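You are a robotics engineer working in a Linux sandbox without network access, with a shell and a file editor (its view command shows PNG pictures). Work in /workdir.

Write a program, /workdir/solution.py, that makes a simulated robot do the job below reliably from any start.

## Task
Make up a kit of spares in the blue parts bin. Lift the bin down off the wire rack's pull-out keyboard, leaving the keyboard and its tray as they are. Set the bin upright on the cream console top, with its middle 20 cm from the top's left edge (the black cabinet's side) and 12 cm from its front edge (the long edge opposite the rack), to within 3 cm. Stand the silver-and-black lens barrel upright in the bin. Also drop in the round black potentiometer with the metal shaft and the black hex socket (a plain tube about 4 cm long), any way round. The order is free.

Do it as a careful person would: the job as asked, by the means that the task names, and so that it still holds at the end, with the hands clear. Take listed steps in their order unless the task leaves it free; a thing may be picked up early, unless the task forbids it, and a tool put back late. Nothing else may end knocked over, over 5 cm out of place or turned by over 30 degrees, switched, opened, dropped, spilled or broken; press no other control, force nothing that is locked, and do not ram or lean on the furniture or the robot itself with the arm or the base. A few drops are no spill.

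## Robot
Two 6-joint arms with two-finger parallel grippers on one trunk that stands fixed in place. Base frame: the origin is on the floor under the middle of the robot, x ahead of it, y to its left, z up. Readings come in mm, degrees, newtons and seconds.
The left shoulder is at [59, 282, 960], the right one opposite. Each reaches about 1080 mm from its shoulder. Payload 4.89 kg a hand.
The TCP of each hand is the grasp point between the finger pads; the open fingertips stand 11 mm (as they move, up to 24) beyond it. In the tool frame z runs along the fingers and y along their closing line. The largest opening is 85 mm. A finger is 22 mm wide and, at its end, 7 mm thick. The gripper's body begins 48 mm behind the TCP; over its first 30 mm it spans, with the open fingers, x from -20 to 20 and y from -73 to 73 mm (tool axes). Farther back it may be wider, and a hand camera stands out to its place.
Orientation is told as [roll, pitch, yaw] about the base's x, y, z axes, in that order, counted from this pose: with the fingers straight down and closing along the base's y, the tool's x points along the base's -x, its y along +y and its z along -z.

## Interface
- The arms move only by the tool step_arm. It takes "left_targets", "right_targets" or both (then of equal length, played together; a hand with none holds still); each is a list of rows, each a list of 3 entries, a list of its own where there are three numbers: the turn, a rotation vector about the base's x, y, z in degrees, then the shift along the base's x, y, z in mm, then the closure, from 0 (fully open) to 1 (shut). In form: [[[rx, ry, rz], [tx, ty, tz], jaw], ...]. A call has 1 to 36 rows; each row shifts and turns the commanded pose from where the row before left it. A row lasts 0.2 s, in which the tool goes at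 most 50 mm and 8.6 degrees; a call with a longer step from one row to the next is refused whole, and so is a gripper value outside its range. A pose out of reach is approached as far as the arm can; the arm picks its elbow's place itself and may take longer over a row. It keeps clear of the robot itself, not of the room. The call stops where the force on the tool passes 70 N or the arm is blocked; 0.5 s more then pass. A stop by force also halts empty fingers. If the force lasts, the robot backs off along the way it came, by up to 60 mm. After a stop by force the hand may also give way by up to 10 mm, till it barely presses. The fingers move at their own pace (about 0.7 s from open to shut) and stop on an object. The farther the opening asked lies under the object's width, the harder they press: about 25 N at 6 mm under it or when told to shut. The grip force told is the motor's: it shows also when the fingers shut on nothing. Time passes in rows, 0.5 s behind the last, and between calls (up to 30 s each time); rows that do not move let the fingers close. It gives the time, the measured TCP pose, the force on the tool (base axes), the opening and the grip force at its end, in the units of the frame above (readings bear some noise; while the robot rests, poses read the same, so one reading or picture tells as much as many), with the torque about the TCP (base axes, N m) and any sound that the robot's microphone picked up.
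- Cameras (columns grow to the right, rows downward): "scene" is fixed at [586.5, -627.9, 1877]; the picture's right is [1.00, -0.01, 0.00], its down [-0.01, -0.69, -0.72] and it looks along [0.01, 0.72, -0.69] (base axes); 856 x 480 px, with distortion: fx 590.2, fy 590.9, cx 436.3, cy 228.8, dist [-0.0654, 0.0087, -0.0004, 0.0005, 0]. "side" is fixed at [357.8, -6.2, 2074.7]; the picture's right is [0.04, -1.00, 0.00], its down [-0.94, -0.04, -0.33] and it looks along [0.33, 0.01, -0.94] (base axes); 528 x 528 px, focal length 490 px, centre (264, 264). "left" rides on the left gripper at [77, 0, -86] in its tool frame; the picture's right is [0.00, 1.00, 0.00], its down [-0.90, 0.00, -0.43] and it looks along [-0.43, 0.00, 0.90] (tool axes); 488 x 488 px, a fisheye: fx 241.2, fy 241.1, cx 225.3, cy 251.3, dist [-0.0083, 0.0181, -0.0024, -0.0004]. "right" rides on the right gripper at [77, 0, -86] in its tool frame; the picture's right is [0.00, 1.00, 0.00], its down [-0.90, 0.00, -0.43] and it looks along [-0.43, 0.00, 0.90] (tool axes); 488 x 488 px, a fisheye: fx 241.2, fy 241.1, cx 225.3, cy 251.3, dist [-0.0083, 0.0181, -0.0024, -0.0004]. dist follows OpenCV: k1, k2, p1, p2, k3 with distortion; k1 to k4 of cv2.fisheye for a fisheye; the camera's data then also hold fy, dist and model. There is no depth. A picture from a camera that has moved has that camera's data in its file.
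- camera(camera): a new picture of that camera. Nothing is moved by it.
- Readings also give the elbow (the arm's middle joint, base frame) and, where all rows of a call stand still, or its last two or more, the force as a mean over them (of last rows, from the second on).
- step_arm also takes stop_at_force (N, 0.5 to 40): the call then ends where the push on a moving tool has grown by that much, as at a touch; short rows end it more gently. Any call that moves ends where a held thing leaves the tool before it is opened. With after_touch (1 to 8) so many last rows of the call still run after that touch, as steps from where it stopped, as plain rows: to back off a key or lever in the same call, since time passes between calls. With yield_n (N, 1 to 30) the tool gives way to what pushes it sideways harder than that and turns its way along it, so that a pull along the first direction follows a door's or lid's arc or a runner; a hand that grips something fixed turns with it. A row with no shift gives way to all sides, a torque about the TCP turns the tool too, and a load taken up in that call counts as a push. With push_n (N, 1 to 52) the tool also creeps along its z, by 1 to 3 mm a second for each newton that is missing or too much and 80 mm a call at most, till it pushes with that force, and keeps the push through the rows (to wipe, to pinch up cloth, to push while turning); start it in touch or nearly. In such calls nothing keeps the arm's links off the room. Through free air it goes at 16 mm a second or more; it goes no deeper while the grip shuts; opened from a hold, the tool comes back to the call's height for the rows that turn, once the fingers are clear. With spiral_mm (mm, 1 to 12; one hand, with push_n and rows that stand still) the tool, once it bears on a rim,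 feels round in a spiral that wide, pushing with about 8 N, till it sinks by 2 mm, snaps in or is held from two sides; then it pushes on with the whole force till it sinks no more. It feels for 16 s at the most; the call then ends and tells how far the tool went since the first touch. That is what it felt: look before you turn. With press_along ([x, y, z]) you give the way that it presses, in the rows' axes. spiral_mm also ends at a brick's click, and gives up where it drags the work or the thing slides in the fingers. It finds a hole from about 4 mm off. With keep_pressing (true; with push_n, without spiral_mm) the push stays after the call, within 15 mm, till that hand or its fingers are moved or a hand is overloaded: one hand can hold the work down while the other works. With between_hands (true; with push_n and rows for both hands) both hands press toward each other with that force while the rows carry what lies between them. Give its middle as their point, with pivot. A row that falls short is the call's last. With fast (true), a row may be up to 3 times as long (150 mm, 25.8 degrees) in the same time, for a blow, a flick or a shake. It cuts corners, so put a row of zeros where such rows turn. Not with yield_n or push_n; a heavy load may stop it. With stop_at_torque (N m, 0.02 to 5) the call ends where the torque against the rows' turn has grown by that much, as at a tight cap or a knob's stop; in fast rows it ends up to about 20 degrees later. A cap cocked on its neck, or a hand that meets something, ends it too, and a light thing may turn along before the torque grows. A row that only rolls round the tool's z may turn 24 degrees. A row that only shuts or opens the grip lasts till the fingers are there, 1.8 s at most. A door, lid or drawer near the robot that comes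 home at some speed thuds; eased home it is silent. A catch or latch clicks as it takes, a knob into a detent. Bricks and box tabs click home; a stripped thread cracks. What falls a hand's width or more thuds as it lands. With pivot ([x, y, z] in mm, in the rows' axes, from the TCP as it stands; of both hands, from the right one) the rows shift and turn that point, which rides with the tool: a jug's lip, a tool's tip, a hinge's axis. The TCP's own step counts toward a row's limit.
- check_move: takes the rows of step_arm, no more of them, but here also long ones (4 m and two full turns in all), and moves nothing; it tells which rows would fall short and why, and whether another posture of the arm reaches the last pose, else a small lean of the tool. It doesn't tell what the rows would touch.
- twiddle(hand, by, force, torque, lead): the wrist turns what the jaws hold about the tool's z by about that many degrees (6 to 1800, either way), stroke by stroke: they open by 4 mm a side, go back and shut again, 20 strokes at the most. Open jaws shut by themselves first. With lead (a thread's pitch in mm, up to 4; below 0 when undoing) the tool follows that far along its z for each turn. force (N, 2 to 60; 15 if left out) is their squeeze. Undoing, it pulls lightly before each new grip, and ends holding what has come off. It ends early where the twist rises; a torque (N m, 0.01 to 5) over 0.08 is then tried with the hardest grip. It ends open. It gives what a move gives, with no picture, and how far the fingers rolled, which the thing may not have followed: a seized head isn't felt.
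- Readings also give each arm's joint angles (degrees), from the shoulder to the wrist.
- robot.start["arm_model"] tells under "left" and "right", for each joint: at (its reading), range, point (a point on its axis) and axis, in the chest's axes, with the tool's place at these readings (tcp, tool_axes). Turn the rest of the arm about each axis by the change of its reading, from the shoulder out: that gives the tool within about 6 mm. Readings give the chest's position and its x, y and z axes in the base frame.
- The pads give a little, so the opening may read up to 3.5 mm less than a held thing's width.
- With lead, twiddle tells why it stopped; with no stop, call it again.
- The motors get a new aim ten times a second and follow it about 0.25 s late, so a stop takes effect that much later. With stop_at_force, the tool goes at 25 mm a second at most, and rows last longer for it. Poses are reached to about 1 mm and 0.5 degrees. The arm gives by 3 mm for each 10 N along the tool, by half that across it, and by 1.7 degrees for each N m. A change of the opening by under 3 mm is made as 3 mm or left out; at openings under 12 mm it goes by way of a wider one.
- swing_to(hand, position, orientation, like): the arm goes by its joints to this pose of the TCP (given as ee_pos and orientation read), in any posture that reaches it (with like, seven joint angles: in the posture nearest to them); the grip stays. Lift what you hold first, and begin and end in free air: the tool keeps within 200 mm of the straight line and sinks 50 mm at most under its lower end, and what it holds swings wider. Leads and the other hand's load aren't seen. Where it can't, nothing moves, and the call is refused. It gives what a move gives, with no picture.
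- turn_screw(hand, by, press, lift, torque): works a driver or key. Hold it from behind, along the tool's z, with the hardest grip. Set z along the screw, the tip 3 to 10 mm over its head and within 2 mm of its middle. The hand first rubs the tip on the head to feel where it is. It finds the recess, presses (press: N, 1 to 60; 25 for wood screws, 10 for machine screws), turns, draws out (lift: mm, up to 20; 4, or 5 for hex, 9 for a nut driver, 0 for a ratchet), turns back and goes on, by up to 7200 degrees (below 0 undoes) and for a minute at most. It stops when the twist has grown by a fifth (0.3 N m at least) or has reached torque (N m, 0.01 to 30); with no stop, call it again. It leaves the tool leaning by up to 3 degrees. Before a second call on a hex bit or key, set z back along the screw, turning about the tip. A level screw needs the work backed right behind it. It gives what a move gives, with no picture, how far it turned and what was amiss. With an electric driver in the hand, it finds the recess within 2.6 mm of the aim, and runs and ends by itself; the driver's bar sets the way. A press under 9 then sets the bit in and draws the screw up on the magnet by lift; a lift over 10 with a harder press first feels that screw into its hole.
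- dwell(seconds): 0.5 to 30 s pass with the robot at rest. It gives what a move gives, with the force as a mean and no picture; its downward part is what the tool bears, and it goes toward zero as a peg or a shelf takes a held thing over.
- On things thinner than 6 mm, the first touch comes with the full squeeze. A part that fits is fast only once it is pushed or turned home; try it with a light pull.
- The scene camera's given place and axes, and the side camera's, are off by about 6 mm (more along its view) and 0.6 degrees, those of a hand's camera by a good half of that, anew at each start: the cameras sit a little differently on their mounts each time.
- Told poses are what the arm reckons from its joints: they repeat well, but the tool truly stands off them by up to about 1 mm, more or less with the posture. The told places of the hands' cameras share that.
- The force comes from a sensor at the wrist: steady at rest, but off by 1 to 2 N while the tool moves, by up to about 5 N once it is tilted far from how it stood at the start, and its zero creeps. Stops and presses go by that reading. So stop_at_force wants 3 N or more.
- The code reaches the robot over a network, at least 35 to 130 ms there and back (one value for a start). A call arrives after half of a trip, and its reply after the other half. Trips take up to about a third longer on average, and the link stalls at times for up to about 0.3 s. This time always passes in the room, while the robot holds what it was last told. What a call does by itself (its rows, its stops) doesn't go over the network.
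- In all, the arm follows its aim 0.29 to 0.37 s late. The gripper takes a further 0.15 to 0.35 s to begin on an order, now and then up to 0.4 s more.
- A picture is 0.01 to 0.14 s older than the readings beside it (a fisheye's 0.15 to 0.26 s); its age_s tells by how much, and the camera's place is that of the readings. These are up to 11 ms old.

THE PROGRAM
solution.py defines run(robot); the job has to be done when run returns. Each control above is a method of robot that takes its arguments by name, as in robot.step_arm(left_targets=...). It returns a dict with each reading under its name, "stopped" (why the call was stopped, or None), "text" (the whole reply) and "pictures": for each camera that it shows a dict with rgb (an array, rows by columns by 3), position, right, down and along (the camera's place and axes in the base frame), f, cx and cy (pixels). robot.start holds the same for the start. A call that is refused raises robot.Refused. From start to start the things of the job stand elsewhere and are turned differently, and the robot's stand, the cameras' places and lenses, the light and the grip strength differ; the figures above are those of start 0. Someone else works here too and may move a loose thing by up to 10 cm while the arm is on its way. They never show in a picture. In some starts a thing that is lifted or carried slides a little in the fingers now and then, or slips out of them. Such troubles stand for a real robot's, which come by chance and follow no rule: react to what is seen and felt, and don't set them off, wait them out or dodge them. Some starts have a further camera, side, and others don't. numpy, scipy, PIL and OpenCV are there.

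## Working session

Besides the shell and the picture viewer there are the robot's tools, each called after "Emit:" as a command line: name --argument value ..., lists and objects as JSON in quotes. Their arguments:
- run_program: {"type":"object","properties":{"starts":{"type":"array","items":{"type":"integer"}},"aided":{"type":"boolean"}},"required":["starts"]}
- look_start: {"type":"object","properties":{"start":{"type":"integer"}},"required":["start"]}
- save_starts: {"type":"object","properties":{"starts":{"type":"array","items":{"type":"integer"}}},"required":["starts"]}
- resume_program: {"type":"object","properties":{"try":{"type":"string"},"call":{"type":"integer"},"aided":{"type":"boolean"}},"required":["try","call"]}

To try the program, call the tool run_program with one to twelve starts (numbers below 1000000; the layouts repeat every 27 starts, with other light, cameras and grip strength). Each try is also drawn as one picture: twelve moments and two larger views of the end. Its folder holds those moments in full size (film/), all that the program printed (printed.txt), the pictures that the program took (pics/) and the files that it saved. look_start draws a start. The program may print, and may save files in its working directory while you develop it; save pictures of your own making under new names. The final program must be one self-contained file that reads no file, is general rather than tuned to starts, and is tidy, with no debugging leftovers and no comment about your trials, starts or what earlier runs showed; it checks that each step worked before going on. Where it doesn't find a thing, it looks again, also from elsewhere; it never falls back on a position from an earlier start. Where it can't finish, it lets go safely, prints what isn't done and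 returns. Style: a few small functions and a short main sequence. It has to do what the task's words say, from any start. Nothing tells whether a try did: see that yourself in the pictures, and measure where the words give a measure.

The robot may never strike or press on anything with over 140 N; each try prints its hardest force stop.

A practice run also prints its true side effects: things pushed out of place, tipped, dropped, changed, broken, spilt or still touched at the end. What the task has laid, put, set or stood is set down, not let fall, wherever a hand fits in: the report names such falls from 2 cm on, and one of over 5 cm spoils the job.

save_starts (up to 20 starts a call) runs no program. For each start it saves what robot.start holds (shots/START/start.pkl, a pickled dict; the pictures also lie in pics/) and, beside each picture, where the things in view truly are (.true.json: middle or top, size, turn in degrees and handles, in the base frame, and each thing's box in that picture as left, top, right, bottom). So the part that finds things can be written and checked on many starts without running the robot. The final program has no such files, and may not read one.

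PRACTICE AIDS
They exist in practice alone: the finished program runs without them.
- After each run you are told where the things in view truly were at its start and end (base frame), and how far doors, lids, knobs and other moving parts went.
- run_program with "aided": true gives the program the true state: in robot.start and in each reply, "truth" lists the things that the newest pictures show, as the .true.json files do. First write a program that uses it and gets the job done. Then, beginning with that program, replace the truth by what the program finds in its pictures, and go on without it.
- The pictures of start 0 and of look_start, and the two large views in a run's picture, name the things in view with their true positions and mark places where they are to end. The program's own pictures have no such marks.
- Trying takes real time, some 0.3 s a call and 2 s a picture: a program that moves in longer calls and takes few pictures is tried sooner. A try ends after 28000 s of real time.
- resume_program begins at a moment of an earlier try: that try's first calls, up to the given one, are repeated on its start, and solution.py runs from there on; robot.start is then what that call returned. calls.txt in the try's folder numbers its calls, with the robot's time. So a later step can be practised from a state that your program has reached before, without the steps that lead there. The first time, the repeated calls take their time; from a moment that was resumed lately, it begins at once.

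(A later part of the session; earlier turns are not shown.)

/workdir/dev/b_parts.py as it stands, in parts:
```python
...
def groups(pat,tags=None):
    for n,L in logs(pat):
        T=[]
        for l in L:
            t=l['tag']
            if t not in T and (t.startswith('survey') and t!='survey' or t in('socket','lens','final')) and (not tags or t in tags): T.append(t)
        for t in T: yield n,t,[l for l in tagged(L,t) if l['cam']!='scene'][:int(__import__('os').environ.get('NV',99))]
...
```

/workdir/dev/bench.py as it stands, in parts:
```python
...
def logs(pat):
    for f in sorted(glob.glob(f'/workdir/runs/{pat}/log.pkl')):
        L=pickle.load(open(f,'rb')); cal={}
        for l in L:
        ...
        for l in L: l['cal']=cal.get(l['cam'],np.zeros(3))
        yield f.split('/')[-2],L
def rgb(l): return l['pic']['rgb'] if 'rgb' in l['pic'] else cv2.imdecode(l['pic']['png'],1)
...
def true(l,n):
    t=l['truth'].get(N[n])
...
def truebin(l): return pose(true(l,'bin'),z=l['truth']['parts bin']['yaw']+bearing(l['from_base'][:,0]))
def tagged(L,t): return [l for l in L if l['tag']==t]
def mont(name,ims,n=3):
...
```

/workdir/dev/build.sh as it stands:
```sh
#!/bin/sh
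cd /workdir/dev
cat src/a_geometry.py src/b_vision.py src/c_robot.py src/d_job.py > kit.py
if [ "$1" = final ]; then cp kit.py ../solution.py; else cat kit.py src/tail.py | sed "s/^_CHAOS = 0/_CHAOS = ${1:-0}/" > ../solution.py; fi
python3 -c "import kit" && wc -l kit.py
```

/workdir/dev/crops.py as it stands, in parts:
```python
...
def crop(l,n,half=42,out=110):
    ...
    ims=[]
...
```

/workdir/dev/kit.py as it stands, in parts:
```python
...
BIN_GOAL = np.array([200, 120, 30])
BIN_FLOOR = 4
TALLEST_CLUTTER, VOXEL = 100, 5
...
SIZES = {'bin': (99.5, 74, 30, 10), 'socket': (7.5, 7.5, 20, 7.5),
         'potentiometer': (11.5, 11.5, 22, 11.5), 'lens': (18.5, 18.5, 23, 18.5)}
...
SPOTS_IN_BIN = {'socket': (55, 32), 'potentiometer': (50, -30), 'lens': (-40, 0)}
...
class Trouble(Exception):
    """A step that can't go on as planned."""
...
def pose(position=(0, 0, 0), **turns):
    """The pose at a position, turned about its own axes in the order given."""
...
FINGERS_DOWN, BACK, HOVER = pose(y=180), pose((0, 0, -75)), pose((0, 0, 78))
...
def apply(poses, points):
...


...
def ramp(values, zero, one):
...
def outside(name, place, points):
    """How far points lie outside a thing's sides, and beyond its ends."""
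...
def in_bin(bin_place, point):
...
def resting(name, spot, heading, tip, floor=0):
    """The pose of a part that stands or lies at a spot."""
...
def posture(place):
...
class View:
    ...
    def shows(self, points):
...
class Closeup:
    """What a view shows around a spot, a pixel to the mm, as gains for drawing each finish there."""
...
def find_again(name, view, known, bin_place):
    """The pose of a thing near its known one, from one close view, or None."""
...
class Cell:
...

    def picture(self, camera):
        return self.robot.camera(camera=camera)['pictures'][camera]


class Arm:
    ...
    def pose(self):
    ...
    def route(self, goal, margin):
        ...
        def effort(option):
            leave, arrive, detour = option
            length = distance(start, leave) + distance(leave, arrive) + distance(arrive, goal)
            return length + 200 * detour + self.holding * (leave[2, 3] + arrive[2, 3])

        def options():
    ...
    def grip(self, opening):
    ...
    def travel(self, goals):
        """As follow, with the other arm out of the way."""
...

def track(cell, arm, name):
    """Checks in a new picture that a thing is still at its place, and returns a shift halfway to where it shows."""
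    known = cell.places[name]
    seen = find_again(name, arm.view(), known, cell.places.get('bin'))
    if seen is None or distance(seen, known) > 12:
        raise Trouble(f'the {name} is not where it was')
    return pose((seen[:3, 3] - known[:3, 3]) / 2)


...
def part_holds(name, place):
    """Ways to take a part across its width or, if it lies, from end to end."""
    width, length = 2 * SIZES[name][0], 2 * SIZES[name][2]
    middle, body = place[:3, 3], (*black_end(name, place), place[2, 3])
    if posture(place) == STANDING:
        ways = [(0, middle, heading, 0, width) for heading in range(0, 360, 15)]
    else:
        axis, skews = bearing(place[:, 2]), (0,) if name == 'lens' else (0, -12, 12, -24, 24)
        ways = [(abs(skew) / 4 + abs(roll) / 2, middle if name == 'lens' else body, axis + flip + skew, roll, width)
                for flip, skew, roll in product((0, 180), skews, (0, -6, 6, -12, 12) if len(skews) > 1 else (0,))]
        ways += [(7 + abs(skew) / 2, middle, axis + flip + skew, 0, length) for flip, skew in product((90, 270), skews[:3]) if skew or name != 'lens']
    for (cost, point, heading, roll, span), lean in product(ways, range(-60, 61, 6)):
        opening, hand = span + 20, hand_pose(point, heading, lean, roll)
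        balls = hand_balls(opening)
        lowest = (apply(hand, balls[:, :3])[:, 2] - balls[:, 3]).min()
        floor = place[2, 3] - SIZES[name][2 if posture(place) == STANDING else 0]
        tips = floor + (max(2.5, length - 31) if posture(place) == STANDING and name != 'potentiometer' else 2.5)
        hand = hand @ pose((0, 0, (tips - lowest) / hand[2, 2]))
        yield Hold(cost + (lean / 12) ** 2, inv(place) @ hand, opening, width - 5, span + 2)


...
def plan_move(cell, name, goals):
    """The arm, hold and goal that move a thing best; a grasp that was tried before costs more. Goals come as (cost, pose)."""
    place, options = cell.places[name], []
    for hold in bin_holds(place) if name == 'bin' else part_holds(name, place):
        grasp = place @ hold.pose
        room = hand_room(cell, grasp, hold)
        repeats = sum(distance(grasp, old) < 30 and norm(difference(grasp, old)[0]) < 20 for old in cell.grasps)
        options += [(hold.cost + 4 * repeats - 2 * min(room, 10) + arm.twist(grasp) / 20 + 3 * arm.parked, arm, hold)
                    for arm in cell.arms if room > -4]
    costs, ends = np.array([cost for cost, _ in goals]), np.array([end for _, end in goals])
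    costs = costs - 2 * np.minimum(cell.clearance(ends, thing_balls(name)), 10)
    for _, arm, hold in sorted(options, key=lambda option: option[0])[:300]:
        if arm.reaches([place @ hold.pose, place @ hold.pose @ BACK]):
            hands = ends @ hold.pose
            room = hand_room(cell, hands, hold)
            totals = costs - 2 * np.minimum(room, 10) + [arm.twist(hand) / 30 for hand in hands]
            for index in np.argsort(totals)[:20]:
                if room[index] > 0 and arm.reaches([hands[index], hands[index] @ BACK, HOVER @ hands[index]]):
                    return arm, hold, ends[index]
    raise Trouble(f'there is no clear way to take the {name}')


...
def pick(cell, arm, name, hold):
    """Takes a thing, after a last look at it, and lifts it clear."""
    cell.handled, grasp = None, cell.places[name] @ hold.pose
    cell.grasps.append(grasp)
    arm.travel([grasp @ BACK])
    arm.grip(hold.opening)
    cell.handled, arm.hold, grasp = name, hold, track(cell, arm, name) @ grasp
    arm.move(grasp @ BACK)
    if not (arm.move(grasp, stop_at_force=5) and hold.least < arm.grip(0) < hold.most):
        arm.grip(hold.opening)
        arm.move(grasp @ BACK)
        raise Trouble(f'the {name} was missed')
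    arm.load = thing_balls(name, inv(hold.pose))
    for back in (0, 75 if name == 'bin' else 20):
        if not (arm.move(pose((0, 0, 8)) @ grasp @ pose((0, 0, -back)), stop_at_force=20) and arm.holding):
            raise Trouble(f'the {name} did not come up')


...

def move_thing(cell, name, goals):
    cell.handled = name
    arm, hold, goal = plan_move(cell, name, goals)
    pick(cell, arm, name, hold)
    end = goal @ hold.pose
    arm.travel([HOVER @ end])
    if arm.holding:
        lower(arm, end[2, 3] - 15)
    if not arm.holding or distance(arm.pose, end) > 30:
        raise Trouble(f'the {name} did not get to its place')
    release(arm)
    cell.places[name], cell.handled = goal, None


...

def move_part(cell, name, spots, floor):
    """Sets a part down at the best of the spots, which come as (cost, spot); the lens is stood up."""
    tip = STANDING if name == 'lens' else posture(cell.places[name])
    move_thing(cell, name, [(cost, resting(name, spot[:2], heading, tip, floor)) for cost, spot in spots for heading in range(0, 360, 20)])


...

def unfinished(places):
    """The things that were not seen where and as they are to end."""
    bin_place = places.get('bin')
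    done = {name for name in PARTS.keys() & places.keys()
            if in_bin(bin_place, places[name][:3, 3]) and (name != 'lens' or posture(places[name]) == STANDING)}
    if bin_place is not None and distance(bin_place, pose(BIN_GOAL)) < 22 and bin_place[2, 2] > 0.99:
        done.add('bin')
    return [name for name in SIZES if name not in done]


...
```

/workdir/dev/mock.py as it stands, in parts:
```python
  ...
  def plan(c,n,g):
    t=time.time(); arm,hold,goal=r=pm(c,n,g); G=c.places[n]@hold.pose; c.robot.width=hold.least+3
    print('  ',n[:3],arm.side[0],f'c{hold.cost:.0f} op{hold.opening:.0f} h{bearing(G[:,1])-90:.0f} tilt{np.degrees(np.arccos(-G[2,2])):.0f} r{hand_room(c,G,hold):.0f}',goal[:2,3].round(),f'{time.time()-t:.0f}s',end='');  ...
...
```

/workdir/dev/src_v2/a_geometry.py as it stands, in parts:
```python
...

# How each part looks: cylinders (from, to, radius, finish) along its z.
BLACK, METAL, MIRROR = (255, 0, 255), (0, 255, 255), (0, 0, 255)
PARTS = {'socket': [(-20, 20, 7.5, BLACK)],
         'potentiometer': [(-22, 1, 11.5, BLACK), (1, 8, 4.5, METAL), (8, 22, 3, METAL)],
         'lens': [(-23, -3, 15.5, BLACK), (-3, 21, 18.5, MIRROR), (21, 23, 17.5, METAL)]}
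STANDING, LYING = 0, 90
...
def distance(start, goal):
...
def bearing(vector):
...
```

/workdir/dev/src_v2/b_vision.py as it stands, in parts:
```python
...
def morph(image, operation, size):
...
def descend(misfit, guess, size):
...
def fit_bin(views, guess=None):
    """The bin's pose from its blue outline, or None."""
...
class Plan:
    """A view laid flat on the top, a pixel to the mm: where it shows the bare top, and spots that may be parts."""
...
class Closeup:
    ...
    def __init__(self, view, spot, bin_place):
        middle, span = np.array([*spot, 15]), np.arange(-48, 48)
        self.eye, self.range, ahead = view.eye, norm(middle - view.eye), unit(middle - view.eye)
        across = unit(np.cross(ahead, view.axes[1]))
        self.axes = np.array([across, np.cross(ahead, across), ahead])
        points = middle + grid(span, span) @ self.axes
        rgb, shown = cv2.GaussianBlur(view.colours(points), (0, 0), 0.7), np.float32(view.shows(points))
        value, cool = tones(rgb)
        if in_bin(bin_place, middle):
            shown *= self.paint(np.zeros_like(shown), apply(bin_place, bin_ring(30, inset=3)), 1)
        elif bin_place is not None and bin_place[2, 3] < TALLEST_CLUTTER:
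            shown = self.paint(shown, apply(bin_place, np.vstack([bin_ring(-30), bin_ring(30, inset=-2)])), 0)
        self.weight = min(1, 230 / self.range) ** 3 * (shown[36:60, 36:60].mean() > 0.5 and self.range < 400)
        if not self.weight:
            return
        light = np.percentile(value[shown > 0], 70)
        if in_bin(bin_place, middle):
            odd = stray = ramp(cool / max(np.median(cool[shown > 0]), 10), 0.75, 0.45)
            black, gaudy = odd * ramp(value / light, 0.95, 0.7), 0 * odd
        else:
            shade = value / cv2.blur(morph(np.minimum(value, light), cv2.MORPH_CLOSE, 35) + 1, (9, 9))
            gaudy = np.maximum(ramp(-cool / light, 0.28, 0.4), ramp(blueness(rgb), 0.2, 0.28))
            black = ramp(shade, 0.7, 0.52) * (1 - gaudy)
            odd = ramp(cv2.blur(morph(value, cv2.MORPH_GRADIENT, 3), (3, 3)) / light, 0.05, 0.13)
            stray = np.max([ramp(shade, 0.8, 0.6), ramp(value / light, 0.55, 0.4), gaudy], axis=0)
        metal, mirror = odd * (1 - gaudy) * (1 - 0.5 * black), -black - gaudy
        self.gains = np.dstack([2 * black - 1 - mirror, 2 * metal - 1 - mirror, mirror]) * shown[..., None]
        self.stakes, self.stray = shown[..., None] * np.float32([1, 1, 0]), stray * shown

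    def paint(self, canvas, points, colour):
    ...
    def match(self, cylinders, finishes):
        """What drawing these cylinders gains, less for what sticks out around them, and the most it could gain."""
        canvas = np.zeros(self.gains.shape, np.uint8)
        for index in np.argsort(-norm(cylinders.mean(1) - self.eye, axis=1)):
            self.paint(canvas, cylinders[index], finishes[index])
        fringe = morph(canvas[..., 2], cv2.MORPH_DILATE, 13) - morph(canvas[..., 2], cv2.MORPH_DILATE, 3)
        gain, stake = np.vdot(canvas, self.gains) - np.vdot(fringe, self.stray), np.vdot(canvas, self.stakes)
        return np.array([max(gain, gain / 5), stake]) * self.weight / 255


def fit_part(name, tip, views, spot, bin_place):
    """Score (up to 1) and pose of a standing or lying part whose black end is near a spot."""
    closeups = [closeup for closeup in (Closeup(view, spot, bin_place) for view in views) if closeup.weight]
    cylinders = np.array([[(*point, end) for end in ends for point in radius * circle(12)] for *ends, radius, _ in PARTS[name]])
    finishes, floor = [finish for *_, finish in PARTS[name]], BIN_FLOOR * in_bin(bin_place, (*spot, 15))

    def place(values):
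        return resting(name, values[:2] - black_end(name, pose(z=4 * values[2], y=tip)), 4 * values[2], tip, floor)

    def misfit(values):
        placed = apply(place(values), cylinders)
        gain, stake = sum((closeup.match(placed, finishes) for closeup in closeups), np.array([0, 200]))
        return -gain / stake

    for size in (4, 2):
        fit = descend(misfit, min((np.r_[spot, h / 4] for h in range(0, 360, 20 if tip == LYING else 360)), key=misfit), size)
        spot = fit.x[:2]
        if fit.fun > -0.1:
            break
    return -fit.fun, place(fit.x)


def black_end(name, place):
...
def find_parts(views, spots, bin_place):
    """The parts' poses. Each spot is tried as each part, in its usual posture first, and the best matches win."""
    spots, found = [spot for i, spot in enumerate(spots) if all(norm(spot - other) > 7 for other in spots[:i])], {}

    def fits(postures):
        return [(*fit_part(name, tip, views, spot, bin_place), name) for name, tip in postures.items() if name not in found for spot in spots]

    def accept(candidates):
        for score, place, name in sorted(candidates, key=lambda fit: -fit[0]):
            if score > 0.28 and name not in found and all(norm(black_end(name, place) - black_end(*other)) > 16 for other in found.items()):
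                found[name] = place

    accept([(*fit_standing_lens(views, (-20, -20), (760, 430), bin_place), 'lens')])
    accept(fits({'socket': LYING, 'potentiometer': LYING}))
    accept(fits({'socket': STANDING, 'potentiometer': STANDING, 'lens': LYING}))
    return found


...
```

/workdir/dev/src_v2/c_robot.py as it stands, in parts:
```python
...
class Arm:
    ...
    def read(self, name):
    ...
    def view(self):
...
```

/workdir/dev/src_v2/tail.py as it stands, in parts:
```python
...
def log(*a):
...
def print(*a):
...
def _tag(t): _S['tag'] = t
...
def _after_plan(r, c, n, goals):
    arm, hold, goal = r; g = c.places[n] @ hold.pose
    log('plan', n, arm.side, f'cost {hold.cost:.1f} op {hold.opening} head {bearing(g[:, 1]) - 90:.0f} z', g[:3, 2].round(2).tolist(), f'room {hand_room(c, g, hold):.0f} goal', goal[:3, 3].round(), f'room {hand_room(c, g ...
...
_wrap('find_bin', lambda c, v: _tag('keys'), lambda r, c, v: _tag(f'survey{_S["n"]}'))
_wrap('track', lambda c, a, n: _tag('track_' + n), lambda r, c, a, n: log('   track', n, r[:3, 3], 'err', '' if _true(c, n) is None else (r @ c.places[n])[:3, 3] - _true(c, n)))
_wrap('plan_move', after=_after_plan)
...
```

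```bash
cd /workdir/dev; cat > t_rust.py <<'E'
from crops import *
ims=[]
for a in sys.argv[1:]:
    pat,tag,part=a.split(':'); n,L=next(logs(pat)); g=tagged(L,tag)
    for l in g: l['truth']=g[-1]['truth']
    c=[x for x in (crop(l,part,half=48) for l in g) if x is not None]
    r=[]
    for x in c:
        f=np.float32(cv2.GaussianBlur(x,(0,0),0.8))+10; q=np.log(f[...,0]/f[...,1]); m=q>0.15
        if m.sum()>20: print(a,m.sum(),np.percentile(q[m],[25,50,90]).round(2).tolist(),np.median(x[m],axis=0))
        r.append(np.dstack([np.uint8(255*ramp(q,0.12,0.28))]*3))
    ims+=(c+[c[0]*0]*8)[:8]+(r+[c[0]*0]*8)[:8]
mont('m0.jpg',ims,8)
E
OMP_NUM_THREADS=1 python3 t_rust.py 011_start59:survey5:lens 011_start60:survey5:lens 011_start61:survey6:lens
```

```text
011_start59:survey5:lens 341 [0.23, 0.28, 0.34] [57. 41. 45.]
011_start59:survey5:lens 380 [0.22, 0.27, 0.32] [54. 38. 41.]
011_start59:survey5:lens 317 [0.23, 0.28, 0.35] [50. 35. 38.]
011_start59:survey5:lens 365 [0.2, 0.23, 0.28] [55. 42. 44.]
011_start59:survey5:lens 143 [0.19, 0.23, 0.27] [62. 47. 54.]
011_start59:survey5:lens 334 [0.22, 0.28, 0.34] [47. 33. 37.]
011_start59:survey5:lens 250 [0.21, 0.26, 0.3] [50. 35. 39.]
011_start59:survey5:lens 375 [0.21, 0.26, 0.3] [58. 43. 45.]
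011_start60:survey5:lens 285 [0.2, 0.25, 0.3] [91. 67. 63.]
011_start60:survey5:lens 314 [0.2, 0.24, 0.29] [83.  62.5 59.5]
011_start60:survey5:lens 214 [0.22, 0.26, 0.31] [83.5 60.  56. ]
011_start60:survey5:lens 337 [0.2, 0.25, 0.29] [81. 61. 56.]
011_start60:survey5:lens 279 [0.2, 0.23, 0.29] [83. 63. 58.]
011_start60:survey5:lens 270 [0.21, 0.26, 0.31] [90.5 66.  61. ]
011_start60:survey5:lens 299 [0.22, 0.27, 0.32] [84. 60. 55.]
011_start61:survey6:lens 464 [0.22, 0.26, 0.31] [95. 69. 65.]
011_start61:survey6:lens 459 [0.24, 0.29, 0.34] [103.  73.  67.]
011_start61:survey6:lens 596 [0.23, 0.28, 0.34] [92. 67. 61.]
011_start61:survey6:lens 465 [0.24, 0.28, 0.33] [105.  74.  68.]
011_start61:survey6:lens 500 [0.21, 0.25, 0.32] [96.  70.5 62. ]
011_start61:survey6:lens 368 [0.2, 0.27, 0.33] [71.5 52.  46. ]
011_start61:survey6:lens 332 [0.22, 0.29, 0.37] [100.  68.  62.]
011_start61:survey6:lens 485 [0.22, 0.27, 0.33] [87. 63. 54.]
```

View /workdir/v/m0.jpg

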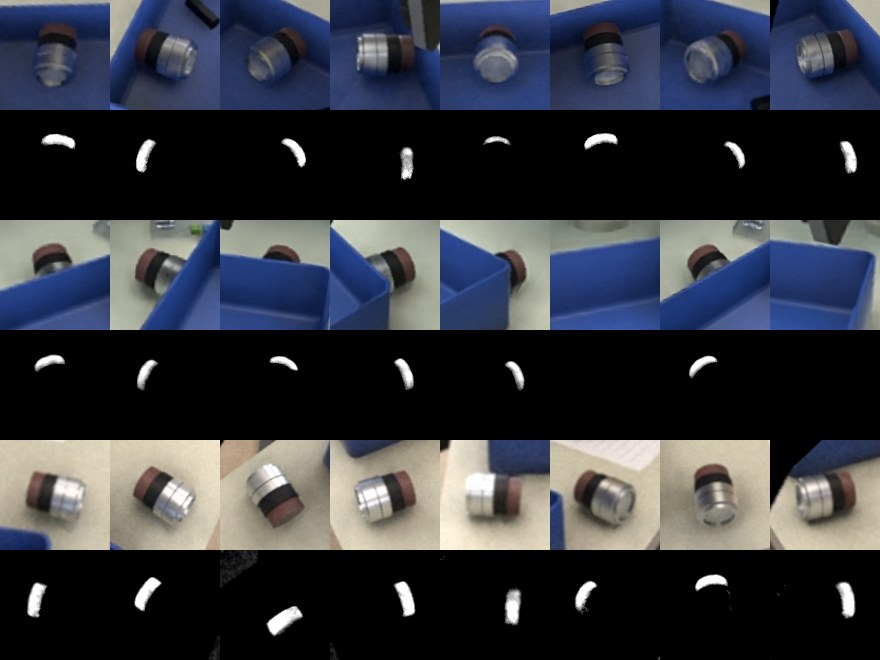

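```bash
cd /workdir/dev; python3 - <<'E'
import re
def sub(f,a,b):
    s=open(f).read(); assert s.count(a)==1,(f,a,s.count(a)); open(f,'w').write(s.replace(a,b))
A,B,C,D=('src/'+x for x in('a_geometry.py','b_vision.py','c_robot.py','d_job.py'))
sub(A,"""# How each part looks: cylinders (from, to, radius, finish) along its z.
BLACK, METAL, MIRROR = (255, 0, 255), (0, 255, 255), (0, 0, 255)""",
"""# How each part looks: cylinders (from, to, radius, finish) along its z, the black one first.
BLACK, METAL, BROWN, MIRROR = (255, 0, 0, 255), (0, 255, 0, 255), (0, 0, 255, 255), (0, 0, 0, 255)""")
sub(A,"""[(-23, -3, 15.5, BLACK), (-3, 21, 18.5, MIRROR), (21, 23, 17.5, METAL)]""","""[(-13, -3, 16, BLACK), (-23, -13, 16, BROWN), (-3, 23, 18.5, MIRROR)]""")
sub(B,"""        metal, mirror = odd * (1 - gaudy) * (1 - 0.5 * black), -black - gaudy
        self.gains = np.dstack([2 * black - 1 - mirror, 2 * metal - 1 - mirror, mirror]) * shown[..., None]
        self.stakes, self.stray = shown[..., None] * np.float32([1, 1, 0]), stray * shown
""","""        brown = ramp((rgb[..., 0] + np.float32(10)) / (rgb[..., 1] + np.float32(10)), 1.13, 1.25)
        metal, mirror = odd * (1 - gaudy) * (1 - 0.5 * black), -np.maximum(black + gaudy, brown)
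        self.gains = np.dstack([*(2 * finish - 1 - mirror for finish in (black, metal, brown)), mirror]) * shown[..., None]
        self.stakes, self.stray = shown[..., None] * np.float32([1, 1, 1, 0]), stray * shown
""")
sub(B,"morph(canvas[..., 2], cv2.MORPH_DILATE, 13) - morph(canvas[..., 2], cv2.MORPH_DILATE, 3)","morph(canvas[..., 3], cv2.MORPH_DILATE, 13) - morph(canvas[..., 3], cv2.MORPH_DILATE, 3)")
sub(B,"""    accept(fits({'socket': LYING, 'potentiometer': LYING}))
    accept(fits({'socket': STANDING, 'potentiometer': STANDING, 'lens': LYING}))""","""    accept(fits(PARTS, LYING))
    accept(fits(('socket', 'potentiometer'), STANDING))""")
sub(B,"""    def fits(postures):
        return [(*fit_part(name, tip, views, spot, bin_place), name) for name, tip in postures.items() if name not in found for spot in spots]""",
"""    def fits(names, tip):
        return [(*fit_part(name, tip, views, spot, bin_place), name) for name in names if name not in found for spot in spots]""")
E
./build.sh final; cat > b_lens.py <<'E'
from bench import *
from b_parts import groups
def one(a):
    n,tag,g=a; t0=time.time(); V=[view(l) for l in g]; l=g[-1]; B=truebin(l)
    B=B if B[2,3]>100 or fit_bin(V) is None else fit_bin(V)
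    sp=[s for v in V for s in Plan(v).spots]; sp=[s for i,s in enumerate(sp) if all(norm(s-o)>7 for o in sp[:i])]
    t=true(l,'lens'); R=sorted([fit_part('lens',90,V,s,B) for s in sp],key=lambda r:-r[0]); d=lambda r:norm(r[1][:2,3]-t[:2])
    near=[r for r in R if d(r)<25]; far=[r for r in R if d(r)>=25]
    o=f'{n} {tag} true {t.round()} '
    if near:
        r=near[0]; o+=f'near {r[0]:.2f} e{d(r):.0f} ax{bearing(r[1][:,2]):.0f} single '
        for v in V:
            s,p=fit_part('lens',90,[v],black_end('lens',r[1]),B); o+=f'{s:.2f}/{distance(p,r[1]):.0f} '
    return o+f' far {far[0][0]:.2f}@{far[0][1][:2,3].round()} {time.time()-t0:.0f}s'
if __name__=='__main__':
    from multiprocessing import Pool
    cv2.setNumThreads(1)
    with Pool(2) as P:
        for r in P.imap(one,groups(sys.argv[1],sys.argv[2].split(','))): print(r,flush=True)
E
export NV=7 OMP_NUM_THREADS=1; python3 b_lens.py '011_start*' survey1,survey5,survey6
```

```text
923 kit.py
011_start59 survey1 true [192. 287.  23.] near -0.14 e17 ax37 single -0.03/37 -0.14/11 -0.00/5 -0.05/14 -0.00/5 -0.00/5 -0.00/5  far 0.11@[507. 330.] 4s
011_start59 survey5 true [176. 168.  22.]  far 0.19@[520. 303.] 4s
011_start59 survey6 true [176. 168.  22.]  far 0.16@[799. 403.] 4s
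011_start60 survey1 true [194. 228.  23.]  far 0.16@[519. 308.] 4s
011_start60 survey5 true [253. 222.  18.] near -0.03 e22 ax120 single 0.02/12 -0.00/22 -0.00/14 0.26/23 -0.00/14 0.09/24 -0.00/14  far 0.22@[521. 302.] 4s
011_start60 survey6 true [253. 222.  18.] near -0.03 e18 ax161 single -0.00/3 0.06/21 -0.00/16 0.28/20 -0.00/16 0.07/14 -0.00/16  far 0.17@[520. 307.] 4s
011_start61 survey1 true [372.  75.  23.] near -0.17 e20 ax-129 single 0.00/86 -0.00/14 -0.13/17 -0.15/26 -0.07/18 -0.05/21 -0.05/4  far 0.23@[521. 303.] 3s
011_start61 survey5 true [372.  75.  23.] near -0.17 e19 ax-129 single 0.00/94 -0.00/14 -0.13/18 -0.14/25 -0.07/19 -0.08/9 -0.05/6  far 0.30@[522. 300.] 3s
011_start61 survey6 true [361.  52.  19.] near 0.47 e2 ax-96 single 0.25/1 -0.00/12 0.38/1 0.52/1 0.33/0 -0.00/12 0.21/8  far 0.06@[501. 336.] 3s
011_start62 survey1 true [363. 120.  23.]  far 0.21@[695. 330.] 3s
011_start62 survey5 true [363. 120.  23.]  far 0.24@[599. 453.] 4s
011_start62 survey6 true [363. 119.  23.]  far 0.14@[584. 206.] 4s
```

```bash
cd /workdir/dev; cat > t_cl.py <<'E'
from bench import *
ims=[]
for a in sys.argv[1:]:
    pat,tag=a.split(':'); n,L=next(logs(pat)); g=[l for l in tagged(L,tag) if l['cam']!='scene'][:7]; V=[view(l) for l in g]; t=true(g[-1],'lens'); B=fit_bin(V)
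    sp=[s for v in V for s in Plan(v).spots]; print(a,t,[np.round(s).tolist() for s in sp if norm(s-t[:2])<45])
    s,p=fit_part('lens',90,V,t[:2],B); print(s,p[:3,3],bearing(p[:,2]))
    C=[Closeup(v,t[:2],B) for v in V]; print([round(float(c.weight),2) for c in C])
    r=[np.uint8(np.clip((c.gains[...,:3]+c.gains[...,3:]+1)*127,0,255)) if c.weight else np.zeros((96,96,3),np.uint8) for c in C]
    r2=[np.dstack([np.uint8(c.stray*255)]*3) if c.weight else np.zeros((96,96,3),np.uint8) for c in C]
    ims+=r+r2
mont('m0.jpg',[cv2.resize(i,None,fx=1.5,fy=1.5) for i in ims],7)
E
export NV=7 OMP_NUM_THREADS=1; python3 t_cl.py 011_start59:survey5 011_start60:survey5 011_start61:survey6
```

```text
011_start59:survey5 [176.4 168.5  22. ] [[136.0, 182.0], [182.0, 193.0], [151.0, 178.0], [189.0, 187.0], [155.0, 181.0], [173.0, 199.0], [165.0, 187.0]]
0.33374950542171783 [177.4 166.3  22.5] -98.06172978426815
[0.36, 0.76, 0.54, 0.42, 0.0, 0.0, 0.0]
011_start60:survey5 [252.8 221.5  18. ] [[258.0, 244.0], [260.0, 236.0], [253.0, 258.0], [250.0, 240.0]]
0.038987768183020216 [254.3 218.2  18.5] -100.92387783874416
[0.0, 0.44, 0.0, 0.0, 0.0, 0.21, 0.0]
011_start61:survey6 [361.4  52.1  19. ] [[362.0, 63.0], [362.0, 66.0], [363.0, 58.0], [364.0, 64.0], [378.0, 65.0], [362.0, 58.0]]
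0.46800165788106995 [361.5  49.8  18.5] -96.73411958447642
[0.28, 0.0, 1.0, 1.0, 0.81, 0.0, 0.24]
```

View /workdir/v/m0.jpg

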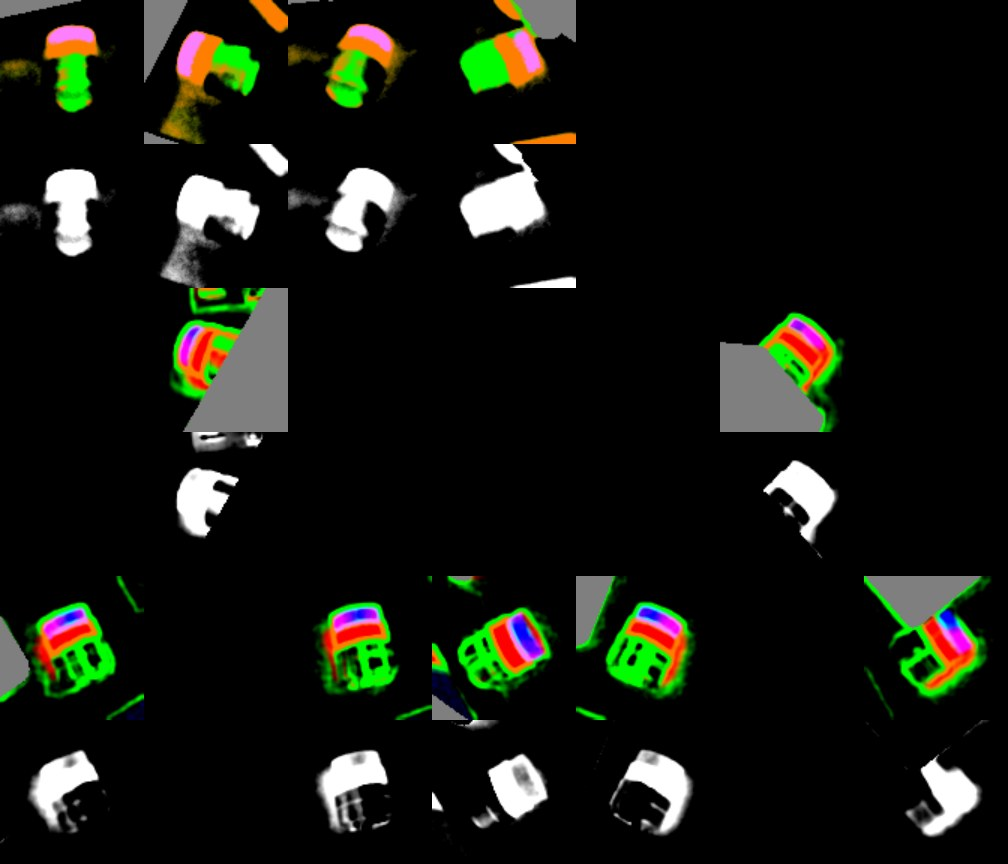

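```bash
cd /workdir/dev; cat > ed.py <<'E'
def sub(f,a,b):
    s=open(f).read(); assert s.count(a)==1,(f,a,s.count(a)); open(f,'w').write(s.replace(a,b))
A,B,C,D,T=('/workdir/dev/src/'+x for x in('a_geometry.py','b_vision.py','c_robot.py','d_job.py','tail.py'))
E
python3 - <<'E'
from ed import *
sub(B,"""        brown = ramp((rgb[..., 0] + np.float32(10)) / (rgb[..., 1] + np.float32(10)), 1.13, 1.25)
        metal, mirror = odd * (1 - gaudy) * (1 - 0.5 * black), -np.maximum(black + gaudy, brown)
""","""        brown = np.interp((rgb[..., 0] + 10.0) / (rgb[..., 1] + 10.0), (1.13, 1.25, 1.55, 1.8), (0, 1, 1, 0))
        metal, mirror = odd * (1 - gaudy) * (1 - 0.5 * black), -np.maximum(black + gaudy, brown)
""")
sub(B,"""    for size in (4, 2):
        fit = descend(misfit, min((np.r_[spot, h / 4] for h in range(0, 360, 20 if tip == LYING else 360)), key=misfit), size)
        spot = fit.x[:2]
""","""    for size, nudges in ((4, (-12, 0, 12) if name == 'lens' else (0,)), (2, (0,))):
        guesses = np.add((*spot, 0), list(product(nudges, nudges, range(0, 90, 5 if tip == LYING else 90))))
        fit = descend(misfit, min(guesses, key=misfit), size)
        spot = fit.x[:2]
""")
E
./build.sh final; export NV=7 OMP_NUM_THREADS=1; python3 b_lens.py '011_start*' survey1,survey5,survey6,survey8
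```

```text
924 kit.py
011_start59 survey1 true [192. 287.  23.]  far 0.19@[797. 384.] 6s
011_start59 survey5 true [176. 168.  22.] near 0.47 e2 ax-99 single 0.27/0 0.33/0 0.12/0 0.34/2 -0.00/5 -0.00/5 -0.00/5  far 0.00@[ 61. 143.] 7s
011_start59 survey6 true [176. 168.  22.] near 0.46 e2 ax-100 single 0.25/0 0.35/0 0.13/1 0.30/2 -0.00/5 -0.00/5 -0.00/5  far 0.20@[771. 323.] 7s
011_start59 survey8 true [176. 168.  22.] near 0.49 e3 ax-96 single 0.27/1 0.42/0 0.10/0 0.32/3 -0.00/5 -0.00/5 -0.00/5  far 0.20@[771. 322.] 6s
011_start60 survey1 true [194. 228.  23.]  far -0.08@[296. 413.] 7s
011_start60 survey5 true [253. 222.  18.] near 0.20 e3 ax-101 single -0.00/5 0.04/1 -0.00/5 0.27/3 -0.00/5 0.10/2 -0.00/5  far 0.08@[364. 431.] 7s
011_start60 survey6 true [253. 222.  18.] near 0.20 e3 ax-98 single -0.00/5 0.06/0 -0.00/5 0.29/2 -0.00/5 0.09/3 -0.00/5  far 0.00@[123.  15.] 7s
011_start60 survey8 true [253. 222.  18.] near 0.23 e3 ax-98 single -0.00/5 0.05/1 -0.00/5 0.29/1 -0.00/5 0.08/3 -0.00/5  far 0.00@[124.  14.] 7s
011_start61 survey1 true [372.  75.  23.]  far -0.07@[336. 308.] 6s
011_start61 survey5 true [372.  75.  23.]  far -0.00@[295. 138.] 6s
011_start61 survey6 true [361.  52.  19.] near 0.47 e2 ax-96 single 0.25/1 -0.00/5 0.38/1 0.52/1 0.33/0 -0.00/5 0.21/8  far 0.00@[152.   5.] 6s
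011_start62 survey1 true [363. 120.  23.]  far 0.03@[716. 292.] 7s
011_start62 survey5 true [363. 120.  23.]  far 0.24@[599. 452.] 7s
011_start62 survey6 true [363. 119.  23.]  far 0.00@[404. -33.] 7s
```

```bash
cd /workdir/dev; python3 - <<'E'
from ed import *
sub(B,"""        metal, mirror = odd * (1 - gaudy) * (1 - 0.5 * black), -np.maximum(black + gaudy, brown)
        self.gains = np.dstack([*(2 * finish - 1 - mirror for finish in (black, metal, brown)), mirror]) * shown[..., None]
        self.stakes, self.stray = shown[..., None] * np.float32([1, 1, 1, 0]), stray * shown
""","""        metal = odd * (1 - gaudy) * (1 - 0.5 * black)
        self.stakes, self.stray = shown[..., None] * (1, 1, 1, 0), stray * shown
        self.gains = self.stakes * (2 * np.dstack([black, metal, brown, odd]) - 1)
""")
E
./build.sh final; export NV=7 OMP_NUM_THREADS=1; python3 b_lens.py '011_start*' survey1,survey5,survey6,survey8
```

```text
924 kit.py
011_start59 survey1 true [192. 287.  23.] near -0.10 e14 ax41 single -0.01/15 -0.02/10 -0.00/20 -0.02/32 -0.00/20 -0.00/20 -0.00/20  far 0.24@[697. 314.] 6s
011_start59 survey5 true [176. 168.  22.] near 0.62 e2 ax-99 single 0.38/0 0.52/0 0.39/1 0.37/2 -0.00/5 -0.00/5 -0.00/5  far 0.16@[711. 299.] 7s
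011_start59 survey6 true [176. 168.  22.] near 0.66 e2 ax-102 single 0.36/1 0.51/1 0.38/2 0.34/2 -0.00/5 -0.00/5 -0.00/5  far 0.24@[699. 315.] 7s
011_start59 survey8 true [176. 168.  22.] near 0.63 e2 ax-95 single 0.37/1 0.58/1 0.38/0 0.34/4 -0.00/5 -0.00/5 -0.00/5  far 0.24@[700. 313.] 6s
011_start60 survey1 true [194. 228.  23.] near -0.10 e24 ax-18 single -0.02/21 -0.05/18 -0.01/36 -0.02/26 -0.00/15 -0.00/15 -0.00/15  far 0.11@[711. 294.] 7s
011_start60 survey5 true [253. 222.  18.] near 0.47 e3 ax-98 single -0.00/5 0.26/1 -0.00/5 0.39/2 -0.00/5 0.16/4 -0.00/5  far 0.14@[729. 294.] 7s
011_start60 survey6 true [253. 222.  18.] near 0.50 e3 ax-101 single -0.00/5 0.25/0 -0.00/5 0.41/0 -0.00/5 0.15/6 -0.00/5  far 0.14@[729. 294.] 7s
011_start60 survey8 true [253. 222.  18.] near 0.49 e3 ax-100 single -0.00/5 0.26/1 -0.00/5 0.41/1 -0.00/5 0.14/4 -0.00/5  far 0.13@[729. 295.] 7s
011_start61 survey1 true [372.  75.  23.] near -0.16 e18 ax-130 single -0.06/13 -0.00/6 -0.12/17 -0.14/23 -0.06/19 -0.00/3 -0.02/28  far 0.11@[710. 295.] 6s
011_start61 survey5 true [372.  75.  23.] near -0.16 e18 ax-129 single -0.06/14 -0.00/6 -0.12/17 -0.14/24 -0.06/18 -0.00/2 -0.02/35  far 0.14@[731. 294.] 6s
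011_start61 survey6 true [361.  52.  19.] near 0.56 e2 ax-95 single 0.29/2 -0.00/5 0.52/3 0.58/1 0.43/1 -0.00/5 0.31/9  far 0.13@[730. 294.] 6s
011_start62 survey1 true [363. 120.  23.] near -0.16 e13 ax-66 single -0.05/4 -0.01/21 -0.02/6 -0.14/5 -0.02/12 -0.03/31 -0.01/40  far 0.17@[714. 295.] 7s
011_start62 survey5 true [363. 120.  23.] near -0.16 e8 ax-140 single -0.04/3 0.02/21 -0.02/6 -0.14/6 -0.04/35 -0.03/34 -0.01/10  far 0.24@[283. 109.] 8s
011_start62 survey6 true [363. 119.  23.]  far 0.22@[284. 111.] 7s
```

```bash
cd /workdir/dev; python3 - <<'E'
from ed import *
sub(B,"""        metal = odd * (1 - gaudy) * (1 - 0.5 * black)
        self.stakes, self.stray = shown[..., None] * (1, 1, 1, 0), stray * shown
        self.gains = self.stakes * (2 * np.dstack([black, metal, brown, odd]) - 1)
""","""        finishes = np.dstack([black, odd * (1 - gaudy) * (1 - 0.5 * black), brown, shown])
        self.stakes, self.stray = shown[..., None] * (1, 1, 1, 0), stray * shown
        self.gains = self.stakes * (2 * finishes - 1)
""")
sub(C,"""    def picture(self, camera):""","""    def hazard(self, points):
        \"\"\"How badly a fall from these points would end, from 0 to 1: wedged beside something tall, or off the top.\"\"\"
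        spots = np.moveaxis(points[..., :2], -1, 0)
        room = ndimage.map_coordinates(self.clutter[..., 50 // VOXEL], spots / VOXEL, order=1)
        return ramp(np.minimum(room, spots.min(0) / 2), 40, 10)

    def picture(self, camera):""")
sub(C,"""        \"\"\"The corners of a short way that keeps a margin off the room, or None. A load is kept low.\"\"\"""",
"""        \"\"\"The corners of a short way that keeps a margin off the room, or None. A load is kept low and in the open.\"\"\"""")
sub(C,"""            length = distance(start, leave) + distance(leave, arrive) + distance(arrive, goal)
            return length + 200 * detour + self.holding * (leave[2, 3] + arrive[2, 3])
""","""            points = np.array([start, leave, arrive, goal])[:, :3, 3]
            lengths = norm(np.diff(points, axis=0), axis=1)
            risk = self.holding and points[:, 2].sum() + 5 * lengths @ self.cell.hazard(np.linspace(points[:-1], points[1:], 16)).mean(0)
            return lengths.sum() + 200 * detour + risk
""")
sub(D,"""def track(cell, arm, name):
    \"\"\"Checks in a new picture that a thing is still at its place, and returns a shift halfway to where it shows.\"\"\"
    known = cell.places[name]
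    seen = find_again(name, arm.view(), known, cell.places.get('bin'))
    if seen is None or distance(seen, known) > 12:
""","""def track(cell, arm, name, confirmed):
    \"\"\"A shift halfway to where a thing shows in a new picture. Only one whose place is confirmed may be hidden in it.\"\"\"
    known = cell.places[name]
    seen = find_again(name, arm.view(), known, cell.places.get('bin'))
    if seen is None and confirmed:
        return np.eye(4)
    if seen is None or distance(seen, known) > 12:
""")
sub(D,"""    cell.grasps.append(grasp)
    arm.travel([grasp @ BACK])
    arm.grip(hold.opening)
    cell.handled, arm.hold, grasp = name, hold, track(cell, arm, name) @ grasp
""","""    found_twice = any(distance(grasp, old) < 30 for old in cell.grasps)
    cell.grasps.append(grasp)
    arm.travel([grasp @ BACK])
    arm.grip(hold.opening)
    cell.handled, arm.hold, grasp = name, hold, track(cell, arm, name, found_twice) @ grasp
""")
sub(D,"""        axis, skews = bearing(place[:, 2]), (0,) if name == 'lens' else (0, -12, 12, -24, 24)
        ways = [(abs(skew) / 4 + abs(roll) / 2, middle if name == 'lens' else body, axis + flip + skew, roll, width)
                for flip, skew, roll in product((0, 180), skews, (0, -6, 6, -12, 12) if len(skews) > 1 else (0,))]
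        ways += [(7 + abs(skew) / 2, middle, axis + flip + skew, 0, length) for flip, skew in product((90, 270), skews[:3]) if skew or name != 'lens']
""","""        axis, slants = bearing(place[:, 2]), (0,) if name == 'lens' else (0, -12, 12, -24, 24)
        ways = [(abs(skew) / 4 + abs(roll) / 4, middle if name == 'lens' else body, axis + flip + skew, roll / 2, width)
                for flip, skew, roll in product((0, 180), slants, slants)]
        ways += [(7 + abs(skew) / 2, middle, axis + flip + skew, 0, length) for flip, skew in product((90, 270), slants[:3])]
""")
sub(D,"""    \"\"\"The arm, hold and goal that move a thing best; a grasp that was tried before costs more. Goals come as (cost, pose).\"\"\"""",
"""    \"\"\"The arm, hold and goal that move a thing best, or None. Goals come as (cost, pose); a grasp costs more each time.\"\"\"""")
sub(D,"""                    return arm, hold, ends[index]
    raise Trouble(f'there is no clear way to take the {name}')
""","""                    return arm, hold, ends[index]
    return None
""")
sub(D,"""def move_thing(cell, name, goals):
    cell.handled = name
    arm, hold, goal = plan_move(cell, name, goals)
    pick(cell, arm, name, hold)
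""","""def move_thing(cell, name, *choices):
    \"\"\"Sets a thing down at a goal from the first list of goals that there is a way to.\"\"\"
    cell.handled = name
    plan = next(filter(None, (plan_move(cell, name, goals) for goals in choices)), None)
    if plan is None:
        raise Trouble(f'there is no clear way to take the {name}')
    arm, hold, goal = plan
    pick(cell, arm, name, hold)
""")
s=open(D).read(); i=s.index('def move_part'); j=s.index('def unfinished')
s=s[:i]+'''def open_goals(name, place):
    """Goals for a part on the open top beside the bin's place, best with its own top end toward the front."""
    return [(norm(np.subtract(spot, (400, 100))) / 20 + abs(turn) / 20, resting(name, spot, turn - 90, posture(place)))
            for *spot, turn in product(range(360, 640, 40), range(60, 240, 40), range(-180, 180, 20))]


def place_bin(cell):
    """Sets the bin on its place, or first moves a part that lies there aside."""
    for name in PARTS.keys() & cell.places.keys():
        place = cell.places[name]
        if outside('bin', pose(BIN_GOAL), place[:3, 3])[0] < SIZES[name][0] - 5 and not in_bin(cell.places['bin'], place[:3, 3]):
            return move_thing(cell, name, open_goals(name, place))
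    move_thing(cell, 'bin', [(norm(shift), pose(BIN_GOAL + (*shift, 0), z=turn))
                             for shift in product(range(-12, 13, 4), repeat=2) for turn in (0, 180)])


def stow(cell, name):
    """Sets a part in the bin, apart from the others, with the lens stood up; or else first where it is better to take."""
    level = pose(cell.places['bin'][:3, 3], z=(bearing(cell.places['bin'][:, 0]) + 90) % 180 - 90)
    tip = STANDING if name == 'lens' else posture(cell.places[name])
    goals = [(norm(np.subtract(spot, SPOTS_IN_BIN[name])) / 8, resting(name, apply(level, (*spot, 0))[:2], heading, tip, BIN_FLOOR))
             for *spot, heading in product(range(-60, 61, 20), range(-30, 31, 30), range(0, 360, 20))]
    move_thing(cell, name, goals, open_goals(name, cell.places[name]))


'''+s[j:]
open(D,'w').write(s)
sub(T,"lambda c, a, n: _tag('track_' + n), lambda r, c, a, n: log(","lambda c, a, n, f: _tag('track_' + n), lambda r, c, a, n, f: log(")
sub(T,"""    arm, hold, goal = r; g""","""    if r is None: return log('plan', n, 'NONE')
    arm, hold, goal = r; g""")
sub('mock.py',"t=time.time(); arm,hold,goal=r=pm(c,n,g);","t=time.time(); r=pm(c,n,g)\n    if r is None: print('  NOPLAN',n,f'{time.time()-t:.0f}s',end=''); return r\n    arm,hold,goal=r;")
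E
./build.sh final; export OMP_NUM_THREADS=1; (python3 mock.py W 5 6 7 > /tmp/a & python3 mock.py W 8 9 12 > /tmp/b; wait); cat /tmp/a /tmp/b | grep -o "\(bin\|soc\|pot\|len\) [rl] .*\|calls.*\|TROUBLE.*\|.*Error.*"
```

```text
936 kit.py
bin l c7 op36 h90 tilt20 r11 [200. 120.] 0s way 16 [302, 342, 441] [212, 92, 441] [102, 120, 124] [102, 120, 124]
soc r c7 op35 h-248 tilt13 r10 [240. 150.] 2s way 16 [537, 224, 57] [537, 224, 57] [238, 145, 161] [238, 145, 111]
pot r c11 op43 h-221 tilt22 r9 [200. 120.] 2s way 16 [586, 251, 57] [586, 251, 57] [293, 164, 113] [203, 104, 113]
len r c6 op57 h90 tilt30 r19 [140. 120.] 1s way 16 [193, 268, 62] [193, 218, 112] [148, 119, 118] [148, 119, 118]
calls 84 simtime 172 cpu 18
bin l c7 op36 h90 tilt20 r11 [200. 120.] 0s way 16 [302, 342, 441] [212, 92, 441] [102, 120, 124] [102, 120, 124]
soc r c7 op35 h-248 tilt13 r10 [240. 150.] 2s way 16 [537, 224, 57] [537, 224, 57] [238, 145, 161] [238, 145, 111]
pot r c11 op43 h-221 tilt22 r9 [200. 120.] 2s way 16 [586, 251, 57] [586, 251, 57] [293, 164, 113] [203, 104, 113]
len r c1 op57 h90 tilt12 r6 [140. 120.] 1s way 6 [193, 221, 64] [363, 221, 64] [313, 180, 118] [143, 120, 118]
calls 86 simtime 176 cpu 20
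bin l c9 op36 h90 tilt29 r11 [200. 120.] 1s way 16 [301, 330, 435] [211, 80, 435] [102, 120, 124] [102, 120, 124]
soc r c7 op35 h-248 tilt13 r10 [240. 150.] 2s way 16 [537, 224, 57] [537, 224, 57] [238, 145, 161] [238, 145, 111]
pot r c11 op43 h-221 tilt22 r9 [200. 120.] 2s way 16 [586, 251, 57] [586, 251, 57] [287, 164, 113] [197, 104, 113]
len r c0 op57 h75 tilt0 r13 [160. 120.] 1s way 16 [371, 75, 63] [371, 75, 63] [330, 120, 117] [160, 120, 117]
calls 85 simtime 174 cpu 19
bin l c8 op36 h90 tilt24 r11 [200. 120.] 0s way 16 [301, 336, 438] [211, 86, 438] [102, 120, 124] [102, 120, 124]
soc r c7 op35 h-248 tilt13 r10 [240. 150.] 2s way 16 [537, 224, 57] [537, 224, 57] [238, 145, 161] [238, 145, 111]
pot r c11 op43 h-221 tilt22 r9 [200. 120.] 2s way 16 [586, 251, 57] [586, 251, 57] [293, 164, 113] [203, 104, 113]
len r c0 op57 h60 tilt6 r11 [140. 120.] 1s way 16 [364, 122, 63] [364, 122, 63] [309, 120, 118] [139, 120, 118]
calls 83 simtime 175 cpu 19
bin r c10 op36 h90 tilt34 r12 [200. 120.] 0s way 16 [302, 324, 432] [212, 74, 432] [102, 120, 124] [102, 120, 124]
soc r c7 op35 h-248 tilt13 r10 [240. 150.] 2s way 16 [537, 224, 57] [537, 224, 57] [238, 145, 161] [238, 145, 111]
pot r c11 op43 h-221 tilt22 r9 [200. 120.] 2s way 16 [586, 251, 57] [586, 251, 57] [287, 164, 113] [197, 104, 113]
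len r c0 op57 h75 tilt0 r24 [160. 120.] 1s way 16 [398, 25, 63] [398, 85, 63] [330, 120, 117] [160, 120, 117]
calls 86 simtime 167 cpu 19
bin r c5 op36 h90 tilt10 r11 [200. 120.] 0s way 16 [302, 354, 444] [212, 104, 444] [102, 120, 124] [102, 120, 124]
soc r c7 op35 h-248 tilt13 r10 [240. 150.] 2s way 16 [537, 224, 57] [537, 224, 57] [239, 145, 161] [239, 145, 111]
pot r c11 op43 h-221 tilt22 r9 [220. 120.] 2s way 16 [586, 251, 57] [586, 251, 57] [307, 164, 113] [217, 104, 113]
len r c0 op57 h75 tilt0 r23 [160. 120.] 1s way 16 [381, 160, 63] [381, 160, 63] [330, 120, 117] [160, 120, 117]
calls 83 simtime 161 cpu 17
```

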